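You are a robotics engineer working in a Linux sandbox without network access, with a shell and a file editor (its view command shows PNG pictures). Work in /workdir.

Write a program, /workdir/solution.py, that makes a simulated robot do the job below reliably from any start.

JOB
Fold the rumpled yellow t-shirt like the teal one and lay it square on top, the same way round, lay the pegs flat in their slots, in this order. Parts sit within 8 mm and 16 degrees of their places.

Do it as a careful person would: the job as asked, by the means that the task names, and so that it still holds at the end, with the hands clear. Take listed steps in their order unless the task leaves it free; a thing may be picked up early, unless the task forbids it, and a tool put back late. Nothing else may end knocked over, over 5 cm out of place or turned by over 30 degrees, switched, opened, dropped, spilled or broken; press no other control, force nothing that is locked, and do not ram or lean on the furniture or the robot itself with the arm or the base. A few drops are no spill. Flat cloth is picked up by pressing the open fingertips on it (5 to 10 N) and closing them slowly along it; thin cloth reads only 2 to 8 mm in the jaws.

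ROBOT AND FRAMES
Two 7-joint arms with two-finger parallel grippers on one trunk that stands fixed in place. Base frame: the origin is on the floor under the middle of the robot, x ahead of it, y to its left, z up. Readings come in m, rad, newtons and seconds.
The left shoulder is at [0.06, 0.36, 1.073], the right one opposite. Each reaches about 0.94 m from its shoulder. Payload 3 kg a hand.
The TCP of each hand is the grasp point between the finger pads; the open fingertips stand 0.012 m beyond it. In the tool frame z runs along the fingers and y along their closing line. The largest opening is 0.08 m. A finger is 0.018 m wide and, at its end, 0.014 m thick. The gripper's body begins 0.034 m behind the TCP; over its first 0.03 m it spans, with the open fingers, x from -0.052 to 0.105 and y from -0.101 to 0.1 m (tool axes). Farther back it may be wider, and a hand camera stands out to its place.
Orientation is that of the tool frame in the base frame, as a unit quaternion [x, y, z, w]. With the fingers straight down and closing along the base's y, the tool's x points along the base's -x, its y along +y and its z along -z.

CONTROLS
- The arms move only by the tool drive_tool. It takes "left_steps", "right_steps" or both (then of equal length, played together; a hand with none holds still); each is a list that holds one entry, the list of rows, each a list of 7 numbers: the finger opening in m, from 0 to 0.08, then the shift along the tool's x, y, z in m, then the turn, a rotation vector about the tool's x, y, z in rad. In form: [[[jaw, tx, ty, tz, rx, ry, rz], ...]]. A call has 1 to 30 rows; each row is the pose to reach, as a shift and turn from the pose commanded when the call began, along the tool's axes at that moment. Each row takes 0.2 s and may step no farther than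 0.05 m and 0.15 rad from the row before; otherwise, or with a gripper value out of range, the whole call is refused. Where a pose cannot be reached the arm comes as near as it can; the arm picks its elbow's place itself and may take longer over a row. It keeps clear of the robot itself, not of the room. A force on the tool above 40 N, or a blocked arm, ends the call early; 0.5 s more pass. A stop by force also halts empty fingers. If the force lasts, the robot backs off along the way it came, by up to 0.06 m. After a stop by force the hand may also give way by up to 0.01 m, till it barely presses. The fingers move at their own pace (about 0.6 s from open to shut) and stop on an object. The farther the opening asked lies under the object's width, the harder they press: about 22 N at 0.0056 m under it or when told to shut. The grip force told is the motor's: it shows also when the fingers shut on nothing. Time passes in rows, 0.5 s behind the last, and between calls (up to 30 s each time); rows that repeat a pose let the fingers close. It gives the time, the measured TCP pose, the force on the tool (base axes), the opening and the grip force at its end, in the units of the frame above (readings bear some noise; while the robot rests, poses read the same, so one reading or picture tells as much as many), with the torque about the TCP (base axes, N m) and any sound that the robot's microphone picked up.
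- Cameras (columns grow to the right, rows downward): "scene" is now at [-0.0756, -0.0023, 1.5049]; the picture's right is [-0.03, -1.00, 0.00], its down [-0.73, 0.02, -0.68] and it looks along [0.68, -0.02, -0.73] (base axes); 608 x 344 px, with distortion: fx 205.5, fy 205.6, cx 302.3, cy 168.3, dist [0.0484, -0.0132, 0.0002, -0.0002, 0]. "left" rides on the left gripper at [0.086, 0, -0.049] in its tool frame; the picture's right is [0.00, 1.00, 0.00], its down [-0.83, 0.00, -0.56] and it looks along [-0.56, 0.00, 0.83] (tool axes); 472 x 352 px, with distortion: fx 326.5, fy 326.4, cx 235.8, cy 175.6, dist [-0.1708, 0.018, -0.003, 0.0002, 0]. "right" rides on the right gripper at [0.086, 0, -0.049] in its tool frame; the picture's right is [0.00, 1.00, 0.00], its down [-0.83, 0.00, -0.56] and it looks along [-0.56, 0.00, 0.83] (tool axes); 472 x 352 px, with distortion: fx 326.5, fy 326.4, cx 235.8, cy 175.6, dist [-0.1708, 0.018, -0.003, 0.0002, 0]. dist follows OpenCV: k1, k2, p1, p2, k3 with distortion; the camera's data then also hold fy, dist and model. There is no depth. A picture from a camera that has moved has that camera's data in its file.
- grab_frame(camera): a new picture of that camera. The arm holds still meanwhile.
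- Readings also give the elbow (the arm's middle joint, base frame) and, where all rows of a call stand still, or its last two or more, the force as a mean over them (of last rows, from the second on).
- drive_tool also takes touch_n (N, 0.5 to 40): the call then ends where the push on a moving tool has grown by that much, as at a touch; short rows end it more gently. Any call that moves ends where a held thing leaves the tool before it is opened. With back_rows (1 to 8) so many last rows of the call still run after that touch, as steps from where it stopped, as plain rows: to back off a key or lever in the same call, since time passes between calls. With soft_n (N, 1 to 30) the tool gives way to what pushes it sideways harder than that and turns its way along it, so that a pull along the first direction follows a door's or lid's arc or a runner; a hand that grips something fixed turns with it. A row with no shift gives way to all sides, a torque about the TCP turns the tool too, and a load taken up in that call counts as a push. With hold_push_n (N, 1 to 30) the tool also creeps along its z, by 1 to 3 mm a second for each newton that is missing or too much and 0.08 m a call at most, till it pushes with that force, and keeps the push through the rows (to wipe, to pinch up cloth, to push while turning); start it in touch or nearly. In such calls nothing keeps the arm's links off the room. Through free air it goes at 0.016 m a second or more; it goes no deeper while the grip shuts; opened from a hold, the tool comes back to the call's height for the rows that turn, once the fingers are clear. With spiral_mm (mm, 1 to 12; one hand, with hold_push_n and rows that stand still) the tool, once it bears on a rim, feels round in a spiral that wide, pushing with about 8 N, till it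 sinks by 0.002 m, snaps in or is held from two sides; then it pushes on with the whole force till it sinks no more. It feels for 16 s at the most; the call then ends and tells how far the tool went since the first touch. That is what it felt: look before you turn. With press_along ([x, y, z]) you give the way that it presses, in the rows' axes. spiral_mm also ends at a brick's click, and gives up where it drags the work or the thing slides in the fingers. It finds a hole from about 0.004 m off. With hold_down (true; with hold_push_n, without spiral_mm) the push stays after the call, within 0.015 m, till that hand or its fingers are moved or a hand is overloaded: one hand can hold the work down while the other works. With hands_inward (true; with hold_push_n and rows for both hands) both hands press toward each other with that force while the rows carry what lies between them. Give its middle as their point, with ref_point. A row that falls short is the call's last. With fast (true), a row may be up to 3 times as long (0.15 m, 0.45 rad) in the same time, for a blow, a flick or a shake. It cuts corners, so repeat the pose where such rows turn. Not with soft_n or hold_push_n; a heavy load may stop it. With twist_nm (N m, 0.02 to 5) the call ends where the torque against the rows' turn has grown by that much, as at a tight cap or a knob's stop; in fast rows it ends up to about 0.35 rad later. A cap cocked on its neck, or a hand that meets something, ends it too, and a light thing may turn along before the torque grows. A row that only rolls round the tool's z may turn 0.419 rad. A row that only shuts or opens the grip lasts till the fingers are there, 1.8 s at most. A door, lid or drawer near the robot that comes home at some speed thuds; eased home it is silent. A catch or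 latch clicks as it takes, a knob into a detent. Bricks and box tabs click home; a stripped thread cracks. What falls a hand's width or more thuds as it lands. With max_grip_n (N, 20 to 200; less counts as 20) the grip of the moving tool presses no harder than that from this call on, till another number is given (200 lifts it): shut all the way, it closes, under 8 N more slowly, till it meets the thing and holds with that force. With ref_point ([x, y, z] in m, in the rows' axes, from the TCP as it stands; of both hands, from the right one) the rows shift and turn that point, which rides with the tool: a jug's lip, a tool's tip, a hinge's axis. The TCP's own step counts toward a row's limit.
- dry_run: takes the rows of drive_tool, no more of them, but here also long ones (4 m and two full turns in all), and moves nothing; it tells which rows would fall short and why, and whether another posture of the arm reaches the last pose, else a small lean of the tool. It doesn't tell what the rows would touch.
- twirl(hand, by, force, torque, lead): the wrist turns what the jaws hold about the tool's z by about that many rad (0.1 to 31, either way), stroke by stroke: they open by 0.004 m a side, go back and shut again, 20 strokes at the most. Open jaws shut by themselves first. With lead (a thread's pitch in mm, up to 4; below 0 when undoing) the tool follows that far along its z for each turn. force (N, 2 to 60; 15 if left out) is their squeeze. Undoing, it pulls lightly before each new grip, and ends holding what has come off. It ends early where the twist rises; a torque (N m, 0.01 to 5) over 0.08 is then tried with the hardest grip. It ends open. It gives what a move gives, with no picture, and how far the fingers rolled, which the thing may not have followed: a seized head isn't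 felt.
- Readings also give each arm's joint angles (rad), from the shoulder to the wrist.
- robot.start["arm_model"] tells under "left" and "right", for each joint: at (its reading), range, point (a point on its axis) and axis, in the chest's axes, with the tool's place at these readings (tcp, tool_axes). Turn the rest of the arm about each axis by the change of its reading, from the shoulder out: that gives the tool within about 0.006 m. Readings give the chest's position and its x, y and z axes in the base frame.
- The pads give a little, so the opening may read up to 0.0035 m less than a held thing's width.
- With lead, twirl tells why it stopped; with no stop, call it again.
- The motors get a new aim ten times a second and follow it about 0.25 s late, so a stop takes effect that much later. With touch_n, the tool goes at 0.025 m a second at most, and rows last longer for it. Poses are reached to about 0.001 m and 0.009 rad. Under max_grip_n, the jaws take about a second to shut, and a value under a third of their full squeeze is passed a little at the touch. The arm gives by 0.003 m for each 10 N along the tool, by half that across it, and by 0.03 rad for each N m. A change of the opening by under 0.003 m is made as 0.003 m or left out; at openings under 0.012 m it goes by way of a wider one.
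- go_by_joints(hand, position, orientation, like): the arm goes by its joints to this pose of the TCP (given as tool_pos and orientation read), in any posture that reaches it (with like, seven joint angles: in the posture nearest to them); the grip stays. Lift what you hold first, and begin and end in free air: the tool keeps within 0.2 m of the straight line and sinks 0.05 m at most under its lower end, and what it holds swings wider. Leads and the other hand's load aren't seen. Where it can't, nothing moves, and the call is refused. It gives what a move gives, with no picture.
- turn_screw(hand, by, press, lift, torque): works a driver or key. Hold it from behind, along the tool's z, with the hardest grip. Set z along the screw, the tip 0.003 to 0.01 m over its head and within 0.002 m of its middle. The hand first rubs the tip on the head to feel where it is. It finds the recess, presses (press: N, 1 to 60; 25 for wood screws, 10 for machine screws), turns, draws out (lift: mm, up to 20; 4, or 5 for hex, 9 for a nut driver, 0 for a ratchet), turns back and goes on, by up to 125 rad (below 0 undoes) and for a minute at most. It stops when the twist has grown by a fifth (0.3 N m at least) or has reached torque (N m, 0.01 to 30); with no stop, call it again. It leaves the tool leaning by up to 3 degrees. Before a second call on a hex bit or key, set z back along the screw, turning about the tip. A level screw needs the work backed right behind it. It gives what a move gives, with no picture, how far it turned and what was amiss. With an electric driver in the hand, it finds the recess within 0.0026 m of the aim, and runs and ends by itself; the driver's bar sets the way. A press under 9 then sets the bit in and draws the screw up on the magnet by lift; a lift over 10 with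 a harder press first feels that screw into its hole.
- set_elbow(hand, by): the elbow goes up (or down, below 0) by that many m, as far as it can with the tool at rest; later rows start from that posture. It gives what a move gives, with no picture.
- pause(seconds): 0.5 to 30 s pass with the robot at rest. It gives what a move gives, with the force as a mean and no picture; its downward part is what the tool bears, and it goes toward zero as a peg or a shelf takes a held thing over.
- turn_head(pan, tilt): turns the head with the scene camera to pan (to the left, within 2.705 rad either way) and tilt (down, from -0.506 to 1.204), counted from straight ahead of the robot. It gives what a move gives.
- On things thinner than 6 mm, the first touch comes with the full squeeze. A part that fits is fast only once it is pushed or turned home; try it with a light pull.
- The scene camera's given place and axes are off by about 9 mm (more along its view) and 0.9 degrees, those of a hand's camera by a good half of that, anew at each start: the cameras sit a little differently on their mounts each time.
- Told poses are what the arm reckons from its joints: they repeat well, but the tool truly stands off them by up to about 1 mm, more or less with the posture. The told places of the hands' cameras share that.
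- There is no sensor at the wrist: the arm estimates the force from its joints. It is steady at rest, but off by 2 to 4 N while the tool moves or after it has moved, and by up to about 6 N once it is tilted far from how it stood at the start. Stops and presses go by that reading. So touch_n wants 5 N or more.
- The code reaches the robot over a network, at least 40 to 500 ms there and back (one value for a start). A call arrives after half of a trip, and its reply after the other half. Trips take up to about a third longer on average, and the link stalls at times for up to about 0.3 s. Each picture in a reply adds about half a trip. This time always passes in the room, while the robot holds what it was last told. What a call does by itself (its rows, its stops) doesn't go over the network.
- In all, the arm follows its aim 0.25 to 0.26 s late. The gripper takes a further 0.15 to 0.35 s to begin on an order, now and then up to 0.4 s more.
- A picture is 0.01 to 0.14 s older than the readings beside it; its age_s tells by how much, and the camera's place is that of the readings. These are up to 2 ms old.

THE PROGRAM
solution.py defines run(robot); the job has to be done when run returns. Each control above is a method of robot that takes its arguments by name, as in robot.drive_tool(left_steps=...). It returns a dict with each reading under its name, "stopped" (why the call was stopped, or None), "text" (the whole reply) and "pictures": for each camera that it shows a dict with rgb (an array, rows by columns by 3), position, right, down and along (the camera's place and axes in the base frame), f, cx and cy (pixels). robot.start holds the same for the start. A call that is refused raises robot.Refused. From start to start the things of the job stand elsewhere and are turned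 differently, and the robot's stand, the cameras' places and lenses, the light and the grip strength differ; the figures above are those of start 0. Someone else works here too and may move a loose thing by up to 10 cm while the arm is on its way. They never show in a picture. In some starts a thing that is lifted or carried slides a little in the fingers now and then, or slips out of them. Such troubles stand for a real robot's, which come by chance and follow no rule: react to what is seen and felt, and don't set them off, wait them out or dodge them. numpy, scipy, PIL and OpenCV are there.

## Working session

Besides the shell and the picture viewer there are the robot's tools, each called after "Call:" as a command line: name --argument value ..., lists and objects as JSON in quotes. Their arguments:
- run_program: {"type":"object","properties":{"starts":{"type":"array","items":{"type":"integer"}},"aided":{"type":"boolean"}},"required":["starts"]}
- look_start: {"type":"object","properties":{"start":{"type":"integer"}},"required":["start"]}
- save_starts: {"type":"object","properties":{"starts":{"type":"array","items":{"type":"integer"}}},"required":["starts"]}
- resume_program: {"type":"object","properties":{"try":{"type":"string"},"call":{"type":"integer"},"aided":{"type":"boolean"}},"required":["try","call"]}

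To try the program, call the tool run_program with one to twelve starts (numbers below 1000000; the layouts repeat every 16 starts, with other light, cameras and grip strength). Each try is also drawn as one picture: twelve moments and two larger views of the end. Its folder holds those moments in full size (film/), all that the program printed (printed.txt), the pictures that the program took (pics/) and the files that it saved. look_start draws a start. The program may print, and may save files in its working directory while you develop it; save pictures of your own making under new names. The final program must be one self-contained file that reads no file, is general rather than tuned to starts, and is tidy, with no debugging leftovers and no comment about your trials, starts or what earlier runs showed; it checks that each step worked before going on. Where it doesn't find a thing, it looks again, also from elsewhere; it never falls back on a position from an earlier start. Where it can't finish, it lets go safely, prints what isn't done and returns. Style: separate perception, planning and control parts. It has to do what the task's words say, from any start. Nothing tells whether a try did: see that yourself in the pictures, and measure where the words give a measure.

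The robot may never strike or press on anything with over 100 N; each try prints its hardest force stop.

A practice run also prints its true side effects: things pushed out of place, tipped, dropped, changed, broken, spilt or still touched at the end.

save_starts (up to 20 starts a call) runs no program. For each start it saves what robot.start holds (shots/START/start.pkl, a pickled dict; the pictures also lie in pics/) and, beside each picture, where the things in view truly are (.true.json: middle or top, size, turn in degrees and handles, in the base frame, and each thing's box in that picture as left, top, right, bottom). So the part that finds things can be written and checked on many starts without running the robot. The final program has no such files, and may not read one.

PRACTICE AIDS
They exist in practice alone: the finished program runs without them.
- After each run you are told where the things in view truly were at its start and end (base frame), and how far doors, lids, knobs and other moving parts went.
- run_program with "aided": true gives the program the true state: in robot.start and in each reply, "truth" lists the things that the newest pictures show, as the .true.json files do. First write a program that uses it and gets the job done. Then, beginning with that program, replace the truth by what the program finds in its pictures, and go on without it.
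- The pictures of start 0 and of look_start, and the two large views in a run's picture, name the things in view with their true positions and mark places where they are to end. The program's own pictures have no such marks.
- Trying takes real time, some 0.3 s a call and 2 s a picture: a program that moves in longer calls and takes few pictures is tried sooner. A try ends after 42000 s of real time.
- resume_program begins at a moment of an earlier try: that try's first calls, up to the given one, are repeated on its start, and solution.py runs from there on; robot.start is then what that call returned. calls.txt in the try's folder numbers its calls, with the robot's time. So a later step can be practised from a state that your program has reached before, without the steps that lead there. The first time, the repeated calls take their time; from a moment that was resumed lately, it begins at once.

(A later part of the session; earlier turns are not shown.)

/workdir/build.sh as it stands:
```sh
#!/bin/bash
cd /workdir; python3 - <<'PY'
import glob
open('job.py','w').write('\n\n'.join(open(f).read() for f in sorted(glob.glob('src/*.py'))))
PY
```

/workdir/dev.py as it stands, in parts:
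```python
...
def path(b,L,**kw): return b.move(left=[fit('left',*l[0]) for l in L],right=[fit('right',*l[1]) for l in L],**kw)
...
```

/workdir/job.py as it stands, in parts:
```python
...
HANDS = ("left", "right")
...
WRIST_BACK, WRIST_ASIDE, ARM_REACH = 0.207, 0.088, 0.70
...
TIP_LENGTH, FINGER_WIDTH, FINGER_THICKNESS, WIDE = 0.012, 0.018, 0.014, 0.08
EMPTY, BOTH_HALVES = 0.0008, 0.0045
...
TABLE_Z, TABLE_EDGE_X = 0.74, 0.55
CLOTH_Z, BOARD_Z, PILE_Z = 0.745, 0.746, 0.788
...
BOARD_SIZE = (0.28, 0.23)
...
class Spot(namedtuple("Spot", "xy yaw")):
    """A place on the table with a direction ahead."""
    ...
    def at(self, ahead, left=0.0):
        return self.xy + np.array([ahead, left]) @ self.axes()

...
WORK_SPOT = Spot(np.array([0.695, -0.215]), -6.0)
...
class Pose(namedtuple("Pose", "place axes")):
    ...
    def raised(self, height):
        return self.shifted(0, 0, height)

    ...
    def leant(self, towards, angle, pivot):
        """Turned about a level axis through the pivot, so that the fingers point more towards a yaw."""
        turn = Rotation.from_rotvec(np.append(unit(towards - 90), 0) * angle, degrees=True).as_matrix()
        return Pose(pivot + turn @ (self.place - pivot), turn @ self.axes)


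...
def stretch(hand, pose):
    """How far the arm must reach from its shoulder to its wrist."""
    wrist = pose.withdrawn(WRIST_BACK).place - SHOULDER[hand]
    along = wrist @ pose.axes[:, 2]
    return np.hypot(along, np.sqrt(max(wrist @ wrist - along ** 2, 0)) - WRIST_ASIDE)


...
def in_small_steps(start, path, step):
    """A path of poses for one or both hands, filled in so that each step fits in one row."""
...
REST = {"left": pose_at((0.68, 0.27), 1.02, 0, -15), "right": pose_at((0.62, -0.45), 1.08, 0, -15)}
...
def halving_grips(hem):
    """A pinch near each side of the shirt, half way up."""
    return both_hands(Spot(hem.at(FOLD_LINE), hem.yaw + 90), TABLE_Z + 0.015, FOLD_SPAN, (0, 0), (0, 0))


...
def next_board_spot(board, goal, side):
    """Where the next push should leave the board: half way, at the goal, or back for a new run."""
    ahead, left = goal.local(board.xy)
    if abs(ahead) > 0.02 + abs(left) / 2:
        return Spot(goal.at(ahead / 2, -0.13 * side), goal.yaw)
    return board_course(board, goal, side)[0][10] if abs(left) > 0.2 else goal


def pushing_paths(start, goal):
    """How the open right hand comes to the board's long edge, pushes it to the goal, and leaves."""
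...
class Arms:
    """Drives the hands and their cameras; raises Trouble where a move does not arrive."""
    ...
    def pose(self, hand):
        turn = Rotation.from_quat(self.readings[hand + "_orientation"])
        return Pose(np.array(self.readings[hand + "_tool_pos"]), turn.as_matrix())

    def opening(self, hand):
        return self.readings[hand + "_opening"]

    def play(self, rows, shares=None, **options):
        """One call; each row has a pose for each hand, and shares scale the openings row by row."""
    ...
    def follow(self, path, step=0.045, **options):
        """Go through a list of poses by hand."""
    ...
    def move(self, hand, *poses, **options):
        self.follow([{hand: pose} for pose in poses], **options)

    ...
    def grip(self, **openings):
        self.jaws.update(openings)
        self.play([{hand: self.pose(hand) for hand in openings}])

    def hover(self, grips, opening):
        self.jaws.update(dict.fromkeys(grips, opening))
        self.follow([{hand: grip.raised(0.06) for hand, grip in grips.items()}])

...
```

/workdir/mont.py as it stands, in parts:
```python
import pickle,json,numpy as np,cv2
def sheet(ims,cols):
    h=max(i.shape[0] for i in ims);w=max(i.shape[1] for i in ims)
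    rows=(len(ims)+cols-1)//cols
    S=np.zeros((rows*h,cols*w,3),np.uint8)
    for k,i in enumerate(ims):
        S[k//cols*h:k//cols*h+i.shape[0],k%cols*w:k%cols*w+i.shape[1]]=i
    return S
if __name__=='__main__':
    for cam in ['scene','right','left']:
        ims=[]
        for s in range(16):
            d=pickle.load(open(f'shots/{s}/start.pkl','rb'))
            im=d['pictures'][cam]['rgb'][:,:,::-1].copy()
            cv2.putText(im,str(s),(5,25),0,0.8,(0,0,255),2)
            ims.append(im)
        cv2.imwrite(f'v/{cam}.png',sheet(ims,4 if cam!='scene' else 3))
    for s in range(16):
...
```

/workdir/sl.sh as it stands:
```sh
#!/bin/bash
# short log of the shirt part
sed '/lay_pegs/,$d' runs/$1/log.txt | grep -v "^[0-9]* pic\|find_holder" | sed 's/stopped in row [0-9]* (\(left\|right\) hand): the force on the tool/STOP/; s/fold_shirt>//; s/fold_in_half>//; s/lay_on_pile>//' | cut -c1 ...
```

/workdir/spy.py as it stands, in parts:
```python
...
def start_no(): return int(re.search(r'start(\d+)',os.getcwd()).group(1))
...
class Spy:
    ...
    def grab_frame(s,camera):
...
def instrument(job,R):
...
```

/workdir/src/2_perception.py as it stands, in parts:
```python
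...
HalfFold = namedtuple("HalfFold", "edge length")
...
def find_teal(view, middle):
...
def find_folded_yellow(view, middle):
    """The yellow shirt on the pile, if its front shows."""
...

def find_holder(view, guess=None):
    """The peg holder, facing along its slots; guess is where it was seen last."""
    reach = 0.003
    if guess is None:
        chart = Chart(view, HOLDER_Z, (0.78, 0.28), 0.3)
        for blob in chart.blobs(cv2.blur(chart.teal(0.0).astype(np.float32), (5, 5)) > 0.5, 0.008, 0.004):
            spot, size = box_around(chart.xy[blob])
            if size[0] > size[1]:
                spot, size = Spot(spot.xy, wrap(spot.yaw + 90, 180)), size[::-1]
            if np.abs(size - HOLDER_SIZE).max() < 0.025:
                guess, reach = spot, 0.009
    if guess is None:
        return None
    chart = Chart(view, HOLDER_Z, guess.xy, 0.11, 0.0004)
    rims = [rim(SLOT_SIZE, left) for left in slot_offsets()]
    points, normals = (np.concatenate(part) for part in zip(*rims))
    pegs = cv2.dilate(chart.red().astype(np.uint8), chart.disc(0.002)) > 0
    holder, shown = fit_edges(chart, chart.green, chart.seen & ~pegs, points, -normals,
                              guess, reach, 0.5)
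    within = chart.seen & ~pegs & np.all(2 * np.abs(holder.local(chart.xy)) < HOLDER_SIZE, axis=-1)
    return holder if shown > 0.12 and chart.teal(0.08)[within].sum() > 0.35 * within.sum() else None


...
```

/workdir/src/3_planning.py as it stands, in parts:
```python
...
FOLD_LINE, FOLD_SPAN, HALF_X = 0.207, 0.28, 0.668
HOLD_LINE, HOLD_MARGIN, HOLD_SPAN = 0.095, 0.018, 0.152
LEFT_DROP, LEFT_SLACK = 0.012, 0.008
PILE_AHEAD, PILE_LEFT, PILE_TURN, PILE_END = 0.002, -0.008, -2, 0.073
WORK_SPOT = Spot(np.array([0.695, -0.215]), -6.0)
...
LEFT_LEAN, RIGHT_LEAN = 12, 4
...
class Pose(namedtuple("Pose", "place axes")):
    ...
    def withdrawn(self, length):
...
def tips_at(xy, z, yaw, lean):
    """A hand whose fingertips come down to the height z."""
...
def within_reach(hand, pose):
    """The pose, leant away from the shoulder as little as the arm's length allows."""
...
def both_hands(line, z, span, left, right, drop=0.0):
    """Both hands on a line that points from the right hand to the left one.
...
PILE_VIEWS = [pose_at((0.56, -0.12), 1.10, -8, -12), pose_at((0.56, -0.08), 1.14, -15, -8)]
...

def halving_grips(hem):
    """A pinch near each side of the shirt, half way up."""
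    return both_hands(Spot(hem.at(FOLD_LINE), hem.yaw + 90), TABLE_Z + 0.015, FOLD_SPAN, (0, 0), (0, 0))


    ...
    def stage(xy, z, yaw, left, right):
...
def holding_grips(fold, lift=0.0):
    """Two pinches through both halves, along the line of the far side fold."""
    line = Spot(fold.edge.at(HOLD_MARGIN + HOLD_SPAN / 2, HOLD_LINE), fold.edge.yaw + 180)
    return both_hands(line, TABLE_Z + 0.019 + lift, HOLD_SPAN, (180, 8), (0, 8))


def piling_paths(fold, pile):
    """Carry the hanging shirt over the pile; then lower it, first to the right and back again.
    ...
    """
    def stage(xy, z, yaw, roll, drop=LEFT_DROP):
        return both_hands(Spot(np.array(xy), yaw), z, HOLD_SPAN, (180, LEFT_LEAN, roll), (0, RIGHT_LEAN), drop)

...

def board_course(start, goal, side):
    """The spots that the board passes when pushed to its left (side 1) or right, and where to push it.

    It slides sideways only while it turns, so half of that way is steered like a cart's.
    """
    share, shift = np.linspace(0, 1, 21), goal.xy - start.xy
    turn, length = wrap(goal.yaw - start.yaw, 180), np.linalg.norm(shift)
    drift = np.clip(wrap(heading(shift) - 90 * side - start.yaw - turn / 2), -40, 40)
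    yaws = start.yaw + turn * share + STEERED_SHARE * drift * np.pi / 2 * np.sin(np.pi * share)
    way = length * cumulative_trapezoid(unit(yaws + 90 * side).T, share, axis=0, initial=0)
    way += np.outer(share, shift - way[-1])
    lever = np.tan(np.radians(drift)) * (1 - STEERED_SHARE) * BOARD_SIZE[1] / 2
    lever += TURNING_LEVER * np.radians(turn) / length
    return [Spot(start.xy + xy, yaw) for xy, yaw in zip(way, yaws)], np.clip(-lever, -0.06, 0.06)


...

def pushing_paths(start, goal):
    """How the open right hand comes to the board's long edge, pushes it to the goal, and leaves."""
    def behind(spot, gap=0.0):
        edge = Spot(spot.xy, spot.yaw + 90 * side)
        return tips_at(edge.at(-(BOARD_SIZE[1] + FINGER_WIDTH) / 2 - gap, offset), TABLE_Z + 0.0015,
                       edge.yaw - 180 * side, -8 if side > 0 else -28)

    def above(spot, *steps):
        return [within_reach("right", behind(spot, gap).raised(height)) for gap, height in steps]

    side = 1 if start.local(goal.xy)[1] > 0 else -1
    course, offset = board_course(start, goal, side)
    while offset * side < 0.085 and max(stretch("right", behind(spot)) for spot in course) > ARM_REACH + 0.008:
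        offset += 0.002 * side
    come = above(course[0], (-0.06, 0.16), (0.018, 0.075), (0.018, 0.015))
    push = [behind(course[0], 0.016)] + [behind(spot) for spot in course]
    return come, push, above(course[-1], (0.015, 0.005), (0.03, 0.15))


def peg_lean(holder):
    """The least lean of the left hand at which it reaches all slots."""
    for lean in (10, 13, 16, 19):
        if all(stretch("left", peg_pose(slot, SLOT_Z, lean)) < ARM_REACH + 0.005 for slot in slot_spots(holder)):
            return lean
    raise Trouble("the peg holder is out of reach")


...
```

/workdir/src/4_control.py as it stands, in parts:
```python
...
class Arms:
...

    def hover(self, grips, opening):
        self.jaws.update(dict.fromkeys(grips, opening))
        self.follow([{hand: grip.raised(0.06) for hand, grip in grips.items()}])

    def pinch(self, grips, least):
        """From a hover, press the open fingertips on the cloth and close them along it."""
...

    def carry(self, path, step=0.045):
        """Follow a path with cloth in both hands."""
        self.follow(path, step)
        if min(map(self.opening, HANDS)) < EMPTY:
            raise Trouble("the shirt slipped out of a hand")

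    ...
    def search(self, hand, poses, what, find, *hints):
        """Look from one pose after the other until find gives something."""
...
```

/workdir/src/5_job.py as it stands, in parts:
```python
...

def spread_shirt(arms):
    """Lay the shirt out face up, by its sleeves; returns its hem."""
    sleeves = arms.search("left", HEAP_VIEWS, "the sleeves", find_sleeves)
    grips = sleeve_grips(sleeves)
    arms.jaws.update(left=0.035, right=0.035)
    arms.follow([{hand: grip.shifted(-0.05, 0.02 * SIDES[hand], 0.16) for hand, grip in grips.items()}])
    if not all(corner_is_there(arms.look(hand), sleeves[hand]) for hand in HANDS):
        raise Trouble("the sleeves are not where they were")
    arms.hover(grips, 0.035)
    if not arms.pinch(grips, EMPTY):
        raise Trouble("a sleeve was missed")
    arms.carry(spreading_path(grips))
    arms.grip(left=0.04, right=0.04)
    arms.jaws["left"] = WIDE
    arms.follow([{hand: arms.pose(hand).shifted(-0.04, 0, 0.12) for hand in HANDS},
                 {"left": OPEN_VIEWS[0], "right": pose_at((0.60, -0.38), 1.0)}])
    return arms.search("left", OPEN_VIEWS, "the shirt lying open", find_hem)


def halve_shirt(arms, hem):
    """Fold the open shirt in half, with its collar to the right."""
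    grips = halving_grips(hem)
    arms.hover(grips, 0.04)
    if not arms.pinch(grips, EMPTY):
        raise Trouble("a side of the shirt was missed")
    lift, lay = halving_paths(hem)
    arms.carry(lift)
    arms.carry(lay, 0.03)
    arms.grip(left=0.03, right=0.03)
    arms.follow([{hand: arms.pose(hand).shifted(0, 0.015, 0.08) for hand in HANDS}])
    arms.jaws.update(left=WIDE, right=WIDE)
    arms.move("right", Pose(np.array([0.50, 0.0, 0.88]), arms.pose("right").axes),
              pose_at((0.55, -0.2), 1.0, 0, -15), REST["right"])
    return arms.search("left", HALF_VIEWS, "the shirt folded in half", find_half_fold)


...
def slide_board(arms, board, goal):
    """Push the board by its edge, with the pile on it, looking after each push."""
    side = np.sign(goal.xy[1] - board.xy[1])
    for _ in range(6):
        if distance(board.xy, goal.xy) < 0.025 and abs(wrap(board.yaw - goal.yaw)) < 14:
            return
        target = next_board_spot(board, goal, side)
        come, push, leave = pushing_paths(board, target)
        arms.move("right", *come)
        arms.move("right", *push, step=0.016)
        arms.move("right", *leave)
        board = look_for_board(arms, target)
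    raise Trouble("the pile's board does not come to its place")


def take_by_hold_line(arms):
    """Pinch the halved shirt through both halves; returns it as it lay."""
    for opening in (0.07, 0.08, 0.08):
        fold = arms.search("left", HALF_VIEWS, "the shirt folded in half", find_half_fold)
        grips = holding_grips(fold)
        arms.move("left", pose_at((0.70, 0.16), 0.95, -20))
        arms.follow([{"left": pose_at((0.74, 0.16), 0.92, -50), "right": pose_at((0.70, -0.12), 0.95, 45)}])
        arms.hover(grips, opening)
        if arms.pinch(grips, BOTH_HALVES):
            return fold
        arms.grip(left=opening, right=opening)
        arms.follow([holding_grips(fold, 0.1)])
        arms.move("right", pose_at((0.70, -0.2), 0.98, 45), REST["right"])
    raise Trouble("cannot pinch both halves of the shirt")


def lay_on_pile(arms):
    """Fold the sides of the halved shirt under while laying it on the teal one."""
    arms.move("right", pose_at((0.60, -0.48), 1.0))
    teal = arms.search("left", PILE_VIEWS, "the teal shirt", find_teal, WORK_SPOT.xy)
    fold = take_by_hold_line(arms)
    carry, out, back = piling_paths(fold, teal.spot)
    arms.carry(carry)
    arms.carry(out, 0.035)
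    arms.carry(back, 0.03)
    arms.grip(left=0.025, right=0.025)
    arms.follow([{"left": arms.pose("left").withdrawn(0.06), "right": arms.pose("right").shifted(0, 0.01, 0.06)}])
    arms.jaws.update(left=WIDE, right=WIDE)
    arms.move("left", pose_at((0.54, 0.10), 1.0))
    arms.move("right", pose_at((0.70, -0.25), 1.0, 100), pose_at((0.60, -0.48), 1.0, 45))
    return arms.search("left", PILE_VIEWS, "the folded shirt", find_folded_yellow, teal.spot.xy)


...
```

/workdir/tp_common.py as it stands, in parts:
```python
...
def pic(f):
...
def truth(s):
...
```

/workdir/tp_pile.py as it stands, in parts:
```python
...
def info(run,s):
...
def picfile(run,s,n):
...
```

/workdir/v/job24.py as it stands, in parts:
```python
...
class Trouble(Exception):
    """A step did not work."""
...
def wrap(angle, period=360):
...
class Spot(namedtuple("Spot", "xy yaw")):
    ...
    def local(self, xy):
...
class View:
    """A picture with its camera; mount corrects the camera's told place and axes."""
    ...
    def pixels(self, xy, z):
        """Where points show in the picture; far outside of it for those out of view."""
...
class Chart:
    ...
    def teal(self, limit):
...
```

View /workdir/v/a.png

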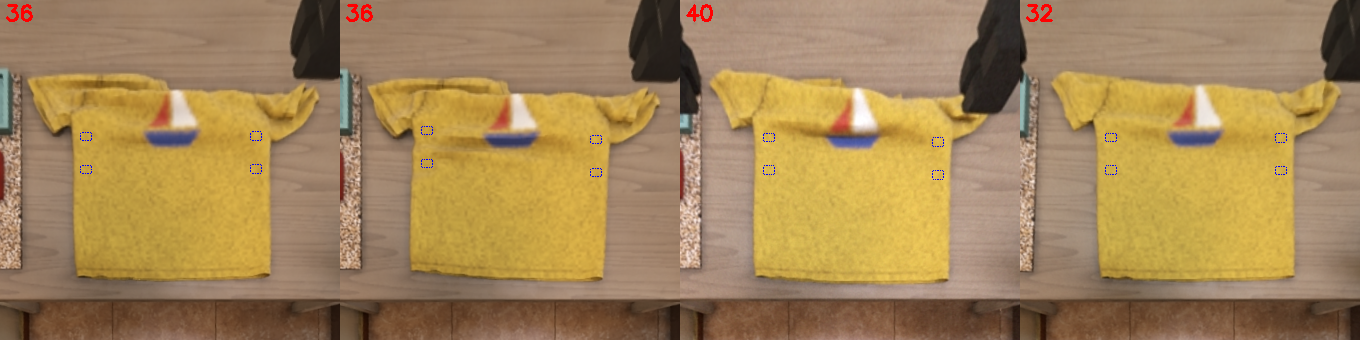

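```bash
cd /workdir && cat > solution.py <<'EOF'
import sys; sys.path.insert(0,'/workdir')
import job,spy,traceback,numpy as np
from job import *
V=[(0.028,0,7,0),(0.04,0,10,0),(0.03,-0.008,7,0),(0.04,0,7,3)]
def run(robot):
    R=spy.Spy(robot);A=Arms(R);hem=Spot(np.array([0.579,-0.054]),0.0)
    for op,shift,push,roll in V:
        g=halving_grips(Spot(hem.at(shift),hem.yaw))['right'];g={'right':g.leant(0,roll,g.place)}
        A.hover(g,op)
        A.follow([{h:p.raised(z) for h,p in g.items()} for z in(0.012,0.003)])
        A.play([{h:A.pose(h) for h in g}]*3,[1,0.5,0],hold_push_n=push)
        print('RES',op,shift,push,roll,A.opening('right'),A.pose('right').place)
        A.grip(right=op)
EOF
```

```text
(no output)
```

Call:
resume_program --try "024_start36" --call 27 --aided true

```text
start 36: the program ran to its end; ended at 87 s after 16 calls; force stops 0; side effects: line tee is still touched; picture: runs/025_start36/film.png
truly, at the start (base frame, m): yellow t-shirt middle [0.821, -0.126, 0.772], its own corners (two of the hem, then the upper outer ends) [[0.742, -0.13, 0.741], [0.814, -0.122, 0.741], [0.87, -0.225, 0.741], [0.766, -0.049, 0.741]], the middle of its top edge [0.905, -0.149, 0.745], 21% lying open; peg holder middle [0.863, 0.295, 0.753], turned -90.0 degrees; red peg middle [0.746, 0.361, 0.754], turned -6.0 degrees; red peg middle [0.746, 0.295, 0.754], turned -176.0 degrees; red peg middle [0.746, 0.229, 0.754], turned 5.0 degrees; red peg middle [0.643, 0.335, 0.754], turned 169.0 degrees; red peg middle [0.643, 0.255, 0.754], turned -14.0 degrees
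truly, at the end (base frame, m): yellow t-shirt middle [0.787, -0.058, 0.747], its own corners (two of the hem, then the upper outer ends) [[0.581, 0.091, 0.745], [0.608, -0.224, 0.753], [0.871, -0.289, 0.741], [0.889, 0.164, 0.741]], the middle of its top edge [0.884, -0.078, 0.742], 74% lying open; peg holder middle [0.863, 0.295, 0.753], turned -90.0 degrees; red peg middle [0.746, 0.361, 0.754], turned -6.0 degrees; red peg middle [0.746, 0.295, 0.754], turned -176.0 degrees; red peg middle [0.746, 0.229, 0.754], turned 5.0 degrees; red peg middle [0.643, 0.335, 0.754], turned 169.0 degrees; red peg middle [0.643, 0.255, 0.754], turned -14.0 degrees; folded red t-shirt middle [0.758, -0.506, 0.756], turned -91.0 degrees; white laundry board middle [0.757, -0.506, 0.743], turned -90.0 degrees; folded teal t-shirt middle [0.759, -0.509, 0.777], turned -89.0 degrees
truly, parts that move: hall door lever turns from 0 (shut) to 40 (open) degrees: -0 at the start, -0 to -0 on the way, -0 at the end
```

```bash
cd /workdir && grep RES runs/025*/log.txt
```

```text
RES 0.028 0 7 0 0.0 [ 0.7869 -0.1936  0.7546]
RES 0.04 0 10 0 0.0043 [ 0.7885 -0.1929  0.7548]
RES 0.03 -0.008 7 0 0.0022 [ 0.7789 -0.1934  0.7548]
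RES 0.04 0 7 3 0.0037 [ 0.7871 -0.1931  0.7553]
```

```bash
cd /workdir; cat > solution.py <<'EOF'
import sys; sys.path.insert(0,'/workdir')
import job,spy,traceback,numpy as np
from job import *
def run(robot):
    R=spy.Spy(robot);A=Arms(R);A.follow([REST]);b=Spot(np.array([0.770,-0.483]),-18.3)
    come,push,leave=pushing_paths(b,next_board_spot(b,WORK_SPOT,1))
    A.move('right',*come)
    rows=in_small_steps({'right':A.pose('right')},[{'right':p} for p in push],0.016)
    for r in rows[:7]: print(r['right'].place.round(4),round(stretch('right',r['right']),3))
    A.play(rows[:8]);print(A.readings['text']);R.grab_frame(camera='right');print(R.truth['board'])
EOF
```

```text
(no output)
```

Call:
run_program --starts '[41,57]' --aided true

```text
start 41: the program ran to its end; ended at 11 s after 4 calls; force stops 0; side effects: pile board was pushed out of place; picture: runs/026_start41/film.png
truly, at the start (base frame, m): yellow t-shirt middle [0.821, -0.126, 0.772], its own corners (two of the hem, then the upper outer ends) [[0.742, -0.13, 0.741], [0.814, -0.122, 0.741], [0.87, -0.225, 0.741], [0.766, -0.049, 0.741]], the middle of its top edge [0.905, -0.149, 0.745], 21% lying open; peg holder middle [0.857, 0.292, 0.753], turned -96.0 degrees; red peg middle [0.748, 0.37, 0.754], turned -12.0 degrees; red peg middle [0.741, 0.305, 0.754], turned 178.0 degrees; red peg middle [0.733, 0.239, 0.754], turned -1.0 degrees; red peg middle [0.642, 0.356, 0.754], turned 163.0 degrees; red peg middle [0.634, 0.276, 0.754], turned -20.0 degrees
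truly, at the end (base frame, m): yellow t-shirt middle [0.821, -0.126, 0.772], its own corners (two of the hem, then the upper outer ends) [[0.742, -0.13, 0.741], [0.814, -0.122, 0.741], [0.87, -0.225, 0.741], [0.766, -0.049, 0.741]], the middle of its top edge [0.905, -0.149, 0.745], 21% lying open; peg holder middle [0.857, 0.292, 0.753], turned -96.0 degrees; red peg middle [0.748, 0.37, 0.754], turned -12.0 degrees; red peg middle [0.741, 0.305, 0.754], turned 178.0 degrees; red peg middle [0.733, 0.239, 0.754], turned -1.0 degrees; red peg middle [0.642, 0.356, 0.754], turned 163.0 degrees; red peg middle [0.634, 0.276, 0.754], turned -20.0 degrees; folded teal t-shirt middle [0.787, -0.437, 0.777], turned -95.0 degrees; white laundry board middle [0.785, -0.434, 0.743], turned -96.0 degrees; folded red t-shirt middle [0.786, -0.438, 0.756], turned -97.0 degrees; cork mat middle [0.752, 0.303, 0.743], turned -96.0 degrees; hall door lever middle [0.588, -0.834, 1.021], turned to -0.0 degrees (shut 0.0, open 40.0)
truly, parts that move: hall door lever turns from 0 (shut) to 40 (open) degrees: -0 at the start, -0 to -0 on the way, -0 at the end

start 57: the program ran to its end; ended at 11 s after 4 calls; force stops 0; side effects: pile board was pushed out of place; picture: runs/026_start57/film.png
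truly, at the start (base frame, m): yellow t-shirt middle [0.821, -0.126, 0.772], its own corners (two of the hem, then the upper outer ends) [[0.742, -0.13, 0.741], [0.814, -0.122, 0.741], [0.87, -0.224, 0.741], [0.766, -0.049, 0.741]], the middle of its top edge [0.905, -0.148, 0.745], 21% lying open; peg holder middle [0.857, 0.293, 0.753], turned -96.0 degrees; red peg middle [0.748, 0.371, 0.754], turned -12.0 degrees; red peg middle [0.74, 0.305, 0.754], turned 178.0 degrees; red peg middle [0.733, 0.239, 0.754], turned -1.0 degrees; red peg middle [0.642, 0.356, 0.754], turned 163.0 degrees; red peg middle [0.634, 0.276, 0.754], turned -20.0 degrees; cork mat middle [0.752, 0.304, 0.743], turned -96.0 degrees
truly, at the end (base frame, m): yellow t-shirt middle [0.821, -0.126, 0.772], its own corners (two of the hem, then the upper outer ends) [[0.742, -0.13, 0.741], [0.814, -0.122, 0.741], [0.87, -0.224, 0.741], [0.766, -0.049, 0.741]], the middle of its top edge [0.905, -0.148, 0.745], 21% lying open; peg holder middle [0.857, 0.293, 0.753], turned -96.0 degrees; red peg middle [0.748, 0.371, 0.754], turned -12.0 degrees; red peg middle [0.74, 0.305, 0.754], turned 178.0 degrees; red peg middle [0.733, 0.239, 0.754], turned -1.0 degrees; red peg middle [0.642, 0.356, 0.754], turned 163.0 degrees; red peg middle [0.634, 0.276, 0.754], turned -20.0 degrees; folded teal t-shirt middle [0.785, -0.437, 0.777], turned -95.0 degrees; white laundry board middle [0.783, -0.433, 0.743], turned -96.0 degrees; folded red t-shirt middle [0.783, -0.438, 0.756], turned -98.0 degrees; cork mat middle [0.752, 0.304, 0.743], turned -96.0 degrees; hall door lever middle [0.589, -0.834, 1.021], turned to -0.0 degrees (shut 0.0, open 40.0)
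truly, parts that move: hall door lever turns from 0 (shut) to 40 (open) degrees: -0 at the start, -0 to -0 on the way, -0 at the end
```

```bash
cd /workdir && cut -c1-260 runs/026_start41/log.txt | grep -v "^left_\|^chest\|^head\|truth"; grep "8r" runs/026_start57/log.txt | cut -c1-200
```

```text
1 t3  8r  |l [0.679 0.271 1.021] o0.0800 f-1 e0.35 |r [0.620 -0.448 1.080] o0.0800 f0 e-0.37
2 t8  20r  |r [0.754 -0.631 0.769] o0.0800 f1 e-0.44
[ 0.7559 -0.6276  0.7546] 0.669
[ 0.7609 -0.6124  0.7546] 0.668
[ 0.7698 -0.6062  0.7546] 0.675
[ 0.7781 -0.5994  0.7546] 0.682
[ 0.7857 -0.5921  0.7546] 0.688
[ 0.7926 -0.5844  0.7546] 0.694
[ 0.7987 -0.5763  0.7546] 0.698
3 t11  8r  |r [0.803 -0.568 0.756] o0.0800 f-0 e-0.43
time_s: 10.6
right_tool_pos: [0.8033, -0.5676, 0.7557]
right_orientation: [0.702, 0.709, 0.048, -0.047]
right_wrist_force: [0.6, -0.2, -0.4]
right_torque: [0.01, -0.04, 0.01]
right_opening: 0.08
right_grip_force: 0.0
right_joint angles: [-0.169, 1.236, -0.241, 0.918, 0.41, 1.07, 1.094]
right_elbow: [0.3771, -0.4341, 1.1011]
right joints allow a turn about the tool's z of: [1.047, -5.061]
4 pic right
{'name': 'white laundry board', 'centre': [0.785, -0.434, 0.743], 'size': [0.23, 0.28, 0.006], 'yaw': -96.0, 'tilt': 0, 'foot_top_z': [0.74, 0.746]}
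3 t11  8r  |r [0.803 -0.568 0.753] o0.0801 f-1 e-0.43
```

```bash
cd /workdir && python3 - <<'EOF'
from tp_common import *
from tp_pile import picfile,info
ims=[]
for s in (32,35,37,44):
    (n,cam),teal,mount,t,var=info(24,s)[0]
    a=cv2.imread(picfile(24,s,n))[::-1,::-1];v=View(pic(picfile(24,s,n)),mount)
    u,w=(np.array([471,351])-v.pixels(teal.xy,0.8)).astype(int)
    a=a[max(0,w-140):w+170,max(0,u-140):u+140];ims.append(cv2.resize(a,None,fx=1.25,fy=1.25,interpolation=cv2.INTER_CUBIC))
for s in (32,35,37,44):
    f=sorted(glob.glob(f'runs/024_start{s}/pics/*_right.png'))[-1];a=cv2.imread(f)[::-1,::-1];ims.append(cv2.resize(a,None,fx=0.74,fy=0.74,interpolation=cv2.INTER_AREA))
cv2.imwrite('v/a.png',sheet(ims,4)[:650])
EOF
```

```text
(no output)
```

View /workdir/v/a.png

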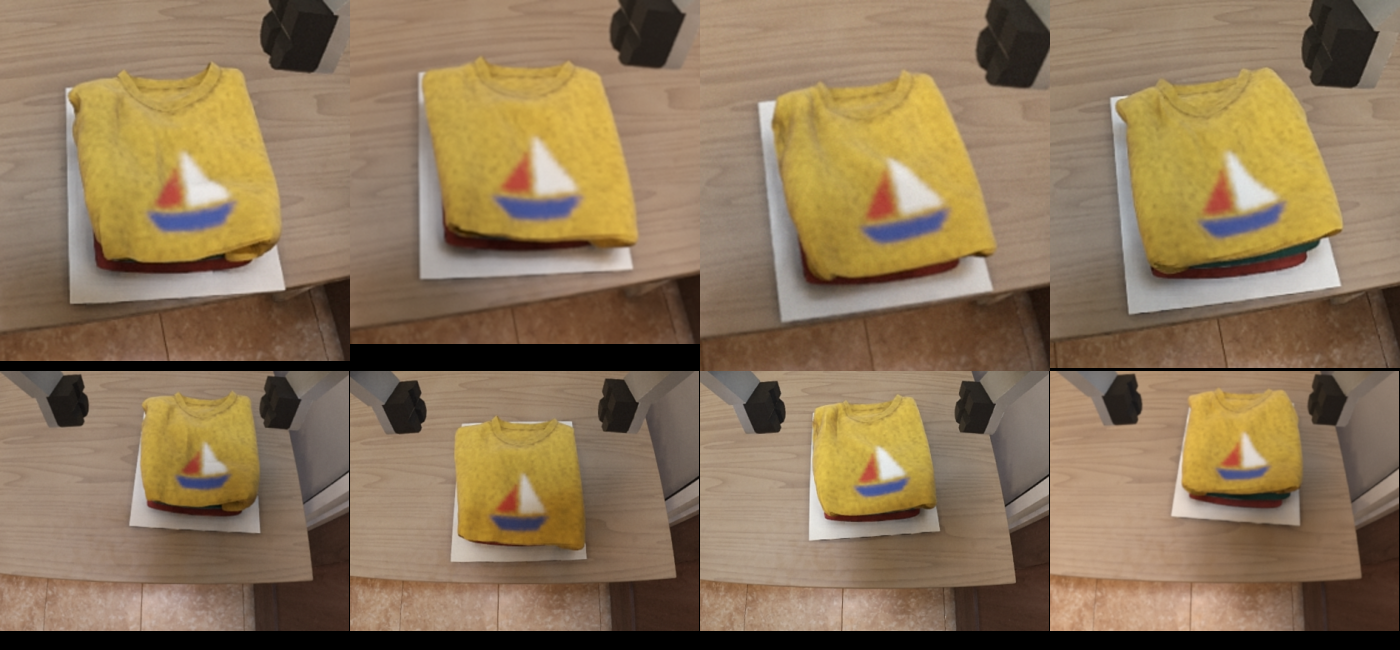

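```bash
cd /workdir && python3 - <<'EOF'
def rep(s,a,b):
    assert s.count(a)==1,a
    return s.replace(a,b)
p='src/3_planning.py';s=open(p).read()
s=rep(s,"HOLD_LINE, HOLD_MARGIN, HOLD_SPAN = 0.095, 0.018, 0.152","HOLD_LINE, HOLD_SKEW, HOLD_MARGIN, HOLD_SPAN = 0.094, 0.010, 0.018, 0.146")
s=rep(s,"PILE_END = 0.002, -0.008, -2, 0.073","PILE_END = 0.005, -0.012, -2, 0.080")
s=rep(s,'''def halving_grips(hem):
    """A pinch near each side of the shirt, half way up."""
    return both_hands(Spot(hem.at(FOLD_LINE), hem.yaw + 90), TABLE_Z + 0.015, FOLD_SPAN, (0, 0), (0, 0))''',
'''def halving_grips(hem, nearer=0.0):
    """A pinch near each side of the shirt, half way up."""
    return both_hands(Spot(hem.at(FOLD_LINE - nearer), hem.yaw + 90), TABLE_Z + 0.015, FOLD_SPAN, (0, 0), (0, 0))''')
s=rep(s,'''    line = Spot(fold.edge.at(HOLD_MARGIN + HOLD_SPAN / 2, HOLD_LINE), fold.edge.yaw + 180)
''','''    line = Spot(fold.edge.at(HOLD_MARGIN + HOLD_SPAN / 2, HOLD_LINE),
                fold.edge.yaw + 180 - np.degrees(HOLD_SKEW / HOLD_SPAN))
''')
a=s.index("    def stage(xy, z, yaw, roll, drop=LEFT_DROP)");b=s.index("def board_course")
s=s[:a]+'''    def stage(xy, z, yaw, roll, drop=0.0):
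        return both_hands(Spot(np.array(xy), yaw), z, HOLD_SPAN, (180, LEFT_LEAN, roll), (0, RIGHT_LEAN), drop)

    def over(left, height, roll, turn=0, flat=0.0):
        ahead, hanging_skew = HOLD_MARGIN + HOLD_SPAN / 2 - fold.length / 2, HOLD_SKEW * (1 - flat)
        turn += np.degrees((LEFT_SLACK * roll / 50 + HOLD_SKEW * flat) / HOLD_SPAN)
        return stage(pile.at(ahead, left + LEFT_SLACK / 2), PILE_Z + height - hanging_skew / 2,
                     pile.yaw + 180 - turn, roll, LEFT_DROP - hanging_skew)

    pile = Spot(pile.at(PILE_AHEAD, PILE_LEFT), pile.yaw + PILE_TURN)
    carry = [holding_grips(fold._replace(edge=Spot(fold.edge.at(0, -0.03), fold.edge.yaw)), 0.16),
             stage((0.72, 0.05), 1.13, 100, 0), stage((0.71, -0.01), 1.17, 135, 25),
             over(0.15, 0.372, 50, 25)]
    out = [over(0.0875, 0.287, 55, 8), over(0.0275, 0.227, 50), over(-0.1325, 0.177, 45),
           over(-0.0925, 0.182, 45)]
    back = [over(-0.0325, 0.162, 45, flat=0.2), over(0.0275, 0.117, 45, flat=0.5),
            over(PILE_END - 0.011, 0.067, 40, flat=0.9), over(PILE_END, 0.036, 40, flat=1)]
    return carry, out, back


'''+s[b:]
a=s.index("def pushing_paths");b=s.index("def peg_lean")
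s=s[:a]+'''def pushing_paths(start, goal):
    """How the open right hand comes to the board's long edge, and how it pushes it to the goal."""
    def behind(spot, gap=0.0):
        edge = Spot(spot.xy, spot.yaw + 90 * side)
        return tips_at(edge.at(-BOARD_SIZE[1] / 2 - lead - gap, offset), TABLE_Z + 0.001, edge.yaw - 180 * side, lean)

    side, lean, lead = (1, -8, FINGER_WIDTH / 2) if start.local(goal.xy)[1] > 0 else (-1, -28, 0.002)
    course, offset = board_course(start, goal, side)
    while offset * side < 0.085 and max(stretch("right", behind(spot)) for spot in course) > ARM_REACH + 0.008:
        offset += 0.002 * side
    come = [within_reach("right", behind(course[0], gap).raised(height))
            for gap, height in ((-0.06, 0.16), (0.027 - lead, 0.075), (0.027 - lead, 0.015))]
    return come, [behind(course[0], 0.025 - lead)] + [behind(spot) for spot in course]


'''+s[b:]
open(p,'w').write(s)

p='src/4_control.py';s=open(p).read()
a=s.index("    def hover");b=s.index("    def carry")
s=s[:a]+'''    def pinch(self, grips, opening, push, least=EMPTY):
        """Press the open fingertips on the cloth and close them along it; returns the hands that missed."""
        self.jaws.update(dict.fromkeys(grips, opening))
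        for heights in ([0.06], [0.012, 0.003]):
            self.follow([{hand: grip.raised(height) for hand, grip in grips.items()} for height in heights])
        self.play([{hand: self.pose(hand) for hand in grips}] * 3, [1, 0.5, 0], hold_push_n=push)
        self.jaws.update(dict.fromkeys(grips, 0.0))
        return [hand for hand in grips if self.opening(hand) < least]

'''+s[b:]
open(p,'w').write(s)

p='src/5_job.py';s=open(p).read()
s=rep(s,'''def spread_shirt(arms):''','''def take_cloth(arms, tries, what):
    """Pinch with both hands; one that misses goes on to the next try of grips, opening and push."""
    missed = HANDS
    for grips, opening, push in tries:
        missed = arms.pinch({hand: grips[hand] for hand in missed}, opening, push)
        if not missed:
            return
    raise Trouble(f"cannot pinch {what}")


def spread_shirt(arms):''')
s=rep(s,'''    arms.hover(grips, 0.035)
    if not arms.pinch(grips, EMPTY):
        raise Trouble("a sleeve was missed")
''','''    take_cloth(arms, [(grips, 0.035, 7), (grips, 0.04, 10)], "the sleeves")
''')
s=rep(s,'''    grips = halving_grips(hem)
    arms.hover(grips, 0.04)
    if not arms.pinch(grips, EMPTY):
        raise Trouble("a side of the shirt was missed")
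''','''    take_cloth(arms, [(halving_grips(hem), 0.04, 8), (halving_grips(hem, 0.004), 0.045, 10),
                      (halving_grips(hem, 0.012), 0.055, 10)], "the shirt's sides")
''')
s=rep(s,'''        come, push, leave = pushing_paths(board, target)
        arms.move("right", *come)
        arms.move("right", *push, step=0.016)
        arms.move("right", *leave)
''','''        come, push = pushing_paths(board, target)
        with suppress(Trouble):
            arms.move("right", *come)
            arms.move("right", *push, step=0.016, touch_n=20)
        arms.move("right", arms.pose("right").withdrawn(0.15))
''')
s=rep(s,'''    for opening in (0.07, 0.08, 0.08):''','''    for opening, push in ((0.07, 7), (0.075, 10), (0.08, 10)):''')
s=rep(s,'''        grips = holding_grips(fold)
''','')
s=rep(s,'''        arms.hover(grips, opening)
        if arms.pinch(grips, BOTH_HALVES):
''','''        if not arms.pinch(holding_grips(fold), opening, push, BOTH_HALVES):
''')
s=rep(s,'''    return arms.search("left", PILE_VIEWS, "the folded shirt", find_folded_yellow, teal.spot.xy)
''','''    if not lies_square(arms.search("left", PILE_VIEWS, "the folded shirt", find_folded_yellow, teal.spot.xy), teal):
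        raise Trouble("the folded shirt does not lie square on the teal one")
''')
open(p,'w').write(s)
p='src/2_perception.py';s=open(p).read()
s=rep(s,'''def find_holder(view''','''def lies_square(top, under):
    """Whether a folded shirt faces the same way as the one under it, with their edges together."""
    edges = [np.percentile(under.spot.local(shirt.outline), [2, 98], axis=0) for shirt in (top, under)]
    return np.abs(edges[0] - edges[1]).max() < 0.025 and abs(wrap(top.spot.yaw - under.spot.yaw)) < 16


def find_holder(view''')
open(p,'w').write(s)
EOF
./build.sh; python3 - <<'EOF'
import sys;sys.path.insert(0,'/workdir')
from tp_common import *
from tp_pile import *
for s in (32,33,34,35,37,38,39,40,44,47):
    (n,cam),teal,mount,t,var=info(24,s)[0];L=open(f'runs/024_start{s}/log.txt').read().split('\n')
    k=[i for i,l in enumerate(L) if 'find_teal' in l][0];m=int(L[k-1].split()[0])
    T=find_teal(View(pic(picfile(24,s,m)),mount),WORK_SPOT.xy);Y=find_folded_yellow(View(pic(picfile(24,s,n)),mount),T.spot.xy)
    e=[np.percentile(T.spot.local(x.outline),[2,98],axis=0) for x in(Y,T)]
    print(s,lies_square(Y,T),((e[0]-e[1])*1000).round().ravel(),'yaw %.1f'%(Y.spot.yaw-T.spot.yaw),'teal err',(teal.local(T.spot.xy)*1000).round(),'%.1f'%(T.spot.yaw-teal.yaw),'board',[l.split("'")[3] for l in L if 'find_board' in l][1:],[l.split('o0.')[1][:4]+'/'+l.split('o0.')[2][:4] for l in L if 'take_by_hold_line>pinch' in l][1::2])
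fold=HalfFold(Spot(np.array([0.67,0.163]),-90.),0.24)
for p in sum(piling_paths(fold,WORK_SPOT),[holding_grips(fold)]): print(*[f"{h[0]} {np.round(q.place,3)} st{stretch(h,q):.3f}" for h,q in p.items()])
EOF
```

```text
32 True [-12.  -7.   7.  16.] yaw 1.3 teal err [-3. -2.] 1.5 board ['[0.744 -0.354] 12', '[0.695 -0.215] -5', '[0.695 -0.215] -5', '[0.738 -0.346] 13', '[0.779 -0.491] -3'] ['0065/0076']
33 True [-15.  -5.  -5.  15.] yaw -1.8 teal err [-3. -2.] 1.5 board ['[0.713 -0.338] 13', '[0.688 -0.213] -6', '[0.688 -0.213] -6', '[0.714 -0.330] 15', '[0.753 -0.450] 18'] ['0078/0081']
34 True [-3. -7. 21.  9.] yaw -0.6 teal err [-3.  0.] 1.5 board ['[0.712 -0.358] 6', '[0.699 -0.213] -5', '[0.700 -0.213] -5', '[0.713 -0.344] 4', '[0.731 -0.490] 0'] ['0076/0075']
35 True [-24. -10.  -4.  17.] yaw 1.9 teal err [-1. -2.] 1.3 board ['[0.714 -0.217] -6', '[0.714 -0.217] -6', '[0.724 -0.303] 3', '[0.725 -0.409] 1'] ['0077/0086']
37 True [-9. -8.  4. 13.] yaw 1.1 teal err [-4. -2.] 0.8 board ['[0.747 -0.323] 14', '[0.691 -0.207] -1', '[0.691 -0.207] -1', '[0.739 -0.306] 19', '[0.775 -0.433] 4'] ['0071/0083']
38 True [ -3. -10.   0.  19.] yaw 0.0 teal err [-2. -1.] 1.2 board ['[0.708 -0.344] 6', '[0.704 -0.216] -6', '[0.704 -0.216] -6', '[0.711 -0.333] 4', '[0.726 -0.461] 7'] ['0068/0068']Traceback (most recent call last):
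  File "<stdin>", line 9, in <module>
IndexError: list index out of range
```

```bash
cd /workdir && sed -i 's/np.abs(edges\[0\] - edges\[1\]).max() < 0.025/np.abs(edges[0] - edges[1]).max() < 0.03/' src/2_perception.py && ./build.sh; ./sl.sh 024_start39 140 | sed -n '/find_half_fold/,/carry/p' | cut -c1-130 | grep -v "slide_board"; python3 - <<'EOF'
import sys;sys.path.insert(0,'/workdir')
from tp_common import *
fold=HalfFold(Spot(np.array([0.67,0.163]),-90.),0.24)
for p in sum(piling_paths(fold,WORK_SPOT),[holding_grips(fold)]): print(*[f"{h[0]} {np.round(q.place,3)} st{stretch(h,q):.3f}" for h,q in p.items()])
EOF
grep -h "take_by_hold_line>pinch" runs/024_start{39,40,44,47}/log.txt | grep -v o0.0[67] | cut -c1-140
```

```text
  = find_half_fold (('[0.674 0.161] -89.9', '0.236'), [[[0.833, -0.028, 0.742], [0.539, -0.025, 0.713], [0.529, 0.032, 0.645], [0.
38 t96 look_for_board>search 3r  |r [0.620 -0.450 1.080] o0.0800 f0 e-0.38
  = find_board ('[0.763 -0.452] 8.2', '[0.766 -0.450] 8')
43 t112 look_for_board>search 13r  |r [0.620 -0.335 1.081] o0.0800 f-0 e-0.35
  = find_board ('[0.731 -0.333] 13.3', '[0.736 -0.331] 13')
48 t128 look_for_board>search 15r  |r [0.621 -0.215 1.080] o0.0800 f0 e-0.32
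  = find_board ('[0.680 -0.215] -4.4', '[0.689 -0.213] -5')
50 t131 lay_on_pile 7r  |r [0.600 -0.481 1.001] o0.0800 f1 e-0.38
51 t133 search 6r  |l [0.560 -0.120 1.100] o0.0800 f1 e0.22
  = find_teal (('[0.689 -0.219] -2.1', '[0.221 0.177]'), '[0.691 -0.216] -3')
53 t136 take_by_hold_line>search 6r  |l [0.600 0.050 1.080] o0.0800 f-0 e0.30
  = find_half_fold (('[0.673 0.160] -89.6', '0.235'), [[[0.833, -0.028, 0.742], [0.539, -0.025, 0.713], [0.529, 0.032, 0.645], [0.
55 t138 take_by_hold_line 5r  |l [0.700 0.160 0.949] o0.0800 f0 e0.33
56 t141 take_by_hold_line 9r  |l [0.740 0.159 0.920] o0.0800 f0 e0.34 |r [0.700 -0.120 0.949] o0.0800 f1 e-0.29
57 t144 take_by_hold_line>hover 7r  |l [0.769 0.143 0.820] o0.0700 f0 e0.36 |r [0.770 -0.009 0.820] o0.0700 f0 e-0.25
58 t145 take_by_hold_line>pinch 3r  |l [0.768 0.143 0.762] o0.0700 f1 e0.35 |r [0.769 -0.009 0.762] o0.0700 f2 e-0.25
59 t153 take_by_hold_line>pinch 3r  |l [0.769 0.141 0.757] o0.0084 f7 e0.35 |r [0.770 -0.008 0.757] o0.0064 f7 e-0.24
60 t158 carry 19r  |l [0.615 -0.036 1.144] o0.0080 f2 e0.35 |r [0.745 -0.114 1.155] o0.0064 f0 e-0.31
l [0.769 0.145 0.759] st0.657 r [ 0.759 -0.001  0.759] st0.693
l [0.739 0.145 0.919] st0.620 r [ 0.729 -0.001  0.919] st0.658
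l [0.707 0.122 1.13 ] st0.633 r [ 0.733 -0.022  1.13 ] st0.695
l [0.658 0.042 1.17 ] st0.642 r [ 0.762 -0.062  1.17 ] st0.699
l [ 0.632 -0.028  1.153] st0.618 r [ 0.75  -0.114  1.155] st0.700
l [ 0.614 -0.108  1.068] st0.566 r [ 0.752 -0.157  1.07 ] st0.677
l [ 0.603 -0.178  1.008] st0.576 r [ 0.746 -0.206  1.01 ] st0.646
l [ 0.58  -0.337  0.958] st0.674 r [ 0.724 -0.364  0.96 ] st0.599
l [ 0.586 -0.297  0.963] st0.648 r [ 0.729 -0.325  0.965] st0.606
l [ 0.595 -0.237  0.942] st0.613 r [ 0.738 -0.266  0.946] st0.616
l [ 0.603 -0.176  0.896] st0.585 r [ 0.746 -0.208  0.903] st0.629
l [ 0.609 -0.133  0.844] st0.576 r [ 0.751 -0.169  0.854] st0.642
l [ 0.611 -0.122  0.812] st0.577 r [ 0.752 -0.158  0.824] st0.647
59 t153 take_by_hold_line>pinch 3r  |l [0.769 0.141 0.757] o0.0084 f7 e0.35 |r [0.770 -0.008 0.757] o0.0064 f7 e-0.24
59 t132 take_by_hold_line>pinch 3r  |l [0.767 0.148 0.758] o0.0067 f8 e0.36 |r [0.766 0.010 0.758] o0.0059 f7 e-0.24
59 t126 take_by_hold_line>pinch 3r  |l [0.769 0.147 0.758] o0.0066 f7 e0.36 |r [0.767 0.009 0.757] o0.0069 f7 e-0.24
59 t132 take_by_hold_line>pinch 3r  |l [0.770 0.145 0.757] o0.0082 f7 e0.35 |r [0.772 -0.004 0.758] o0.0078 f9 e-0.26
```

```bash
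cd /workdir && cat > solution.py <<'EOF'
import sys; sys.path.insert(0,'/workdir')
import job,spy,traceback,numpy as np
def run(robot):
    R=spy.Spy(robot);spy.instrument(job,R);s=spy.start_no()
    job.HOLD_SKEW=[0.0,0.010,0.018][s%3]
    print('VAR',job.HOLD_SKEW)
    try: job.run(R)
    except Exception: print(traceback.format_exc())
    print('END',R.maxe)
EOF
cp job.py v/job27.py
```

```text
(no output)
```

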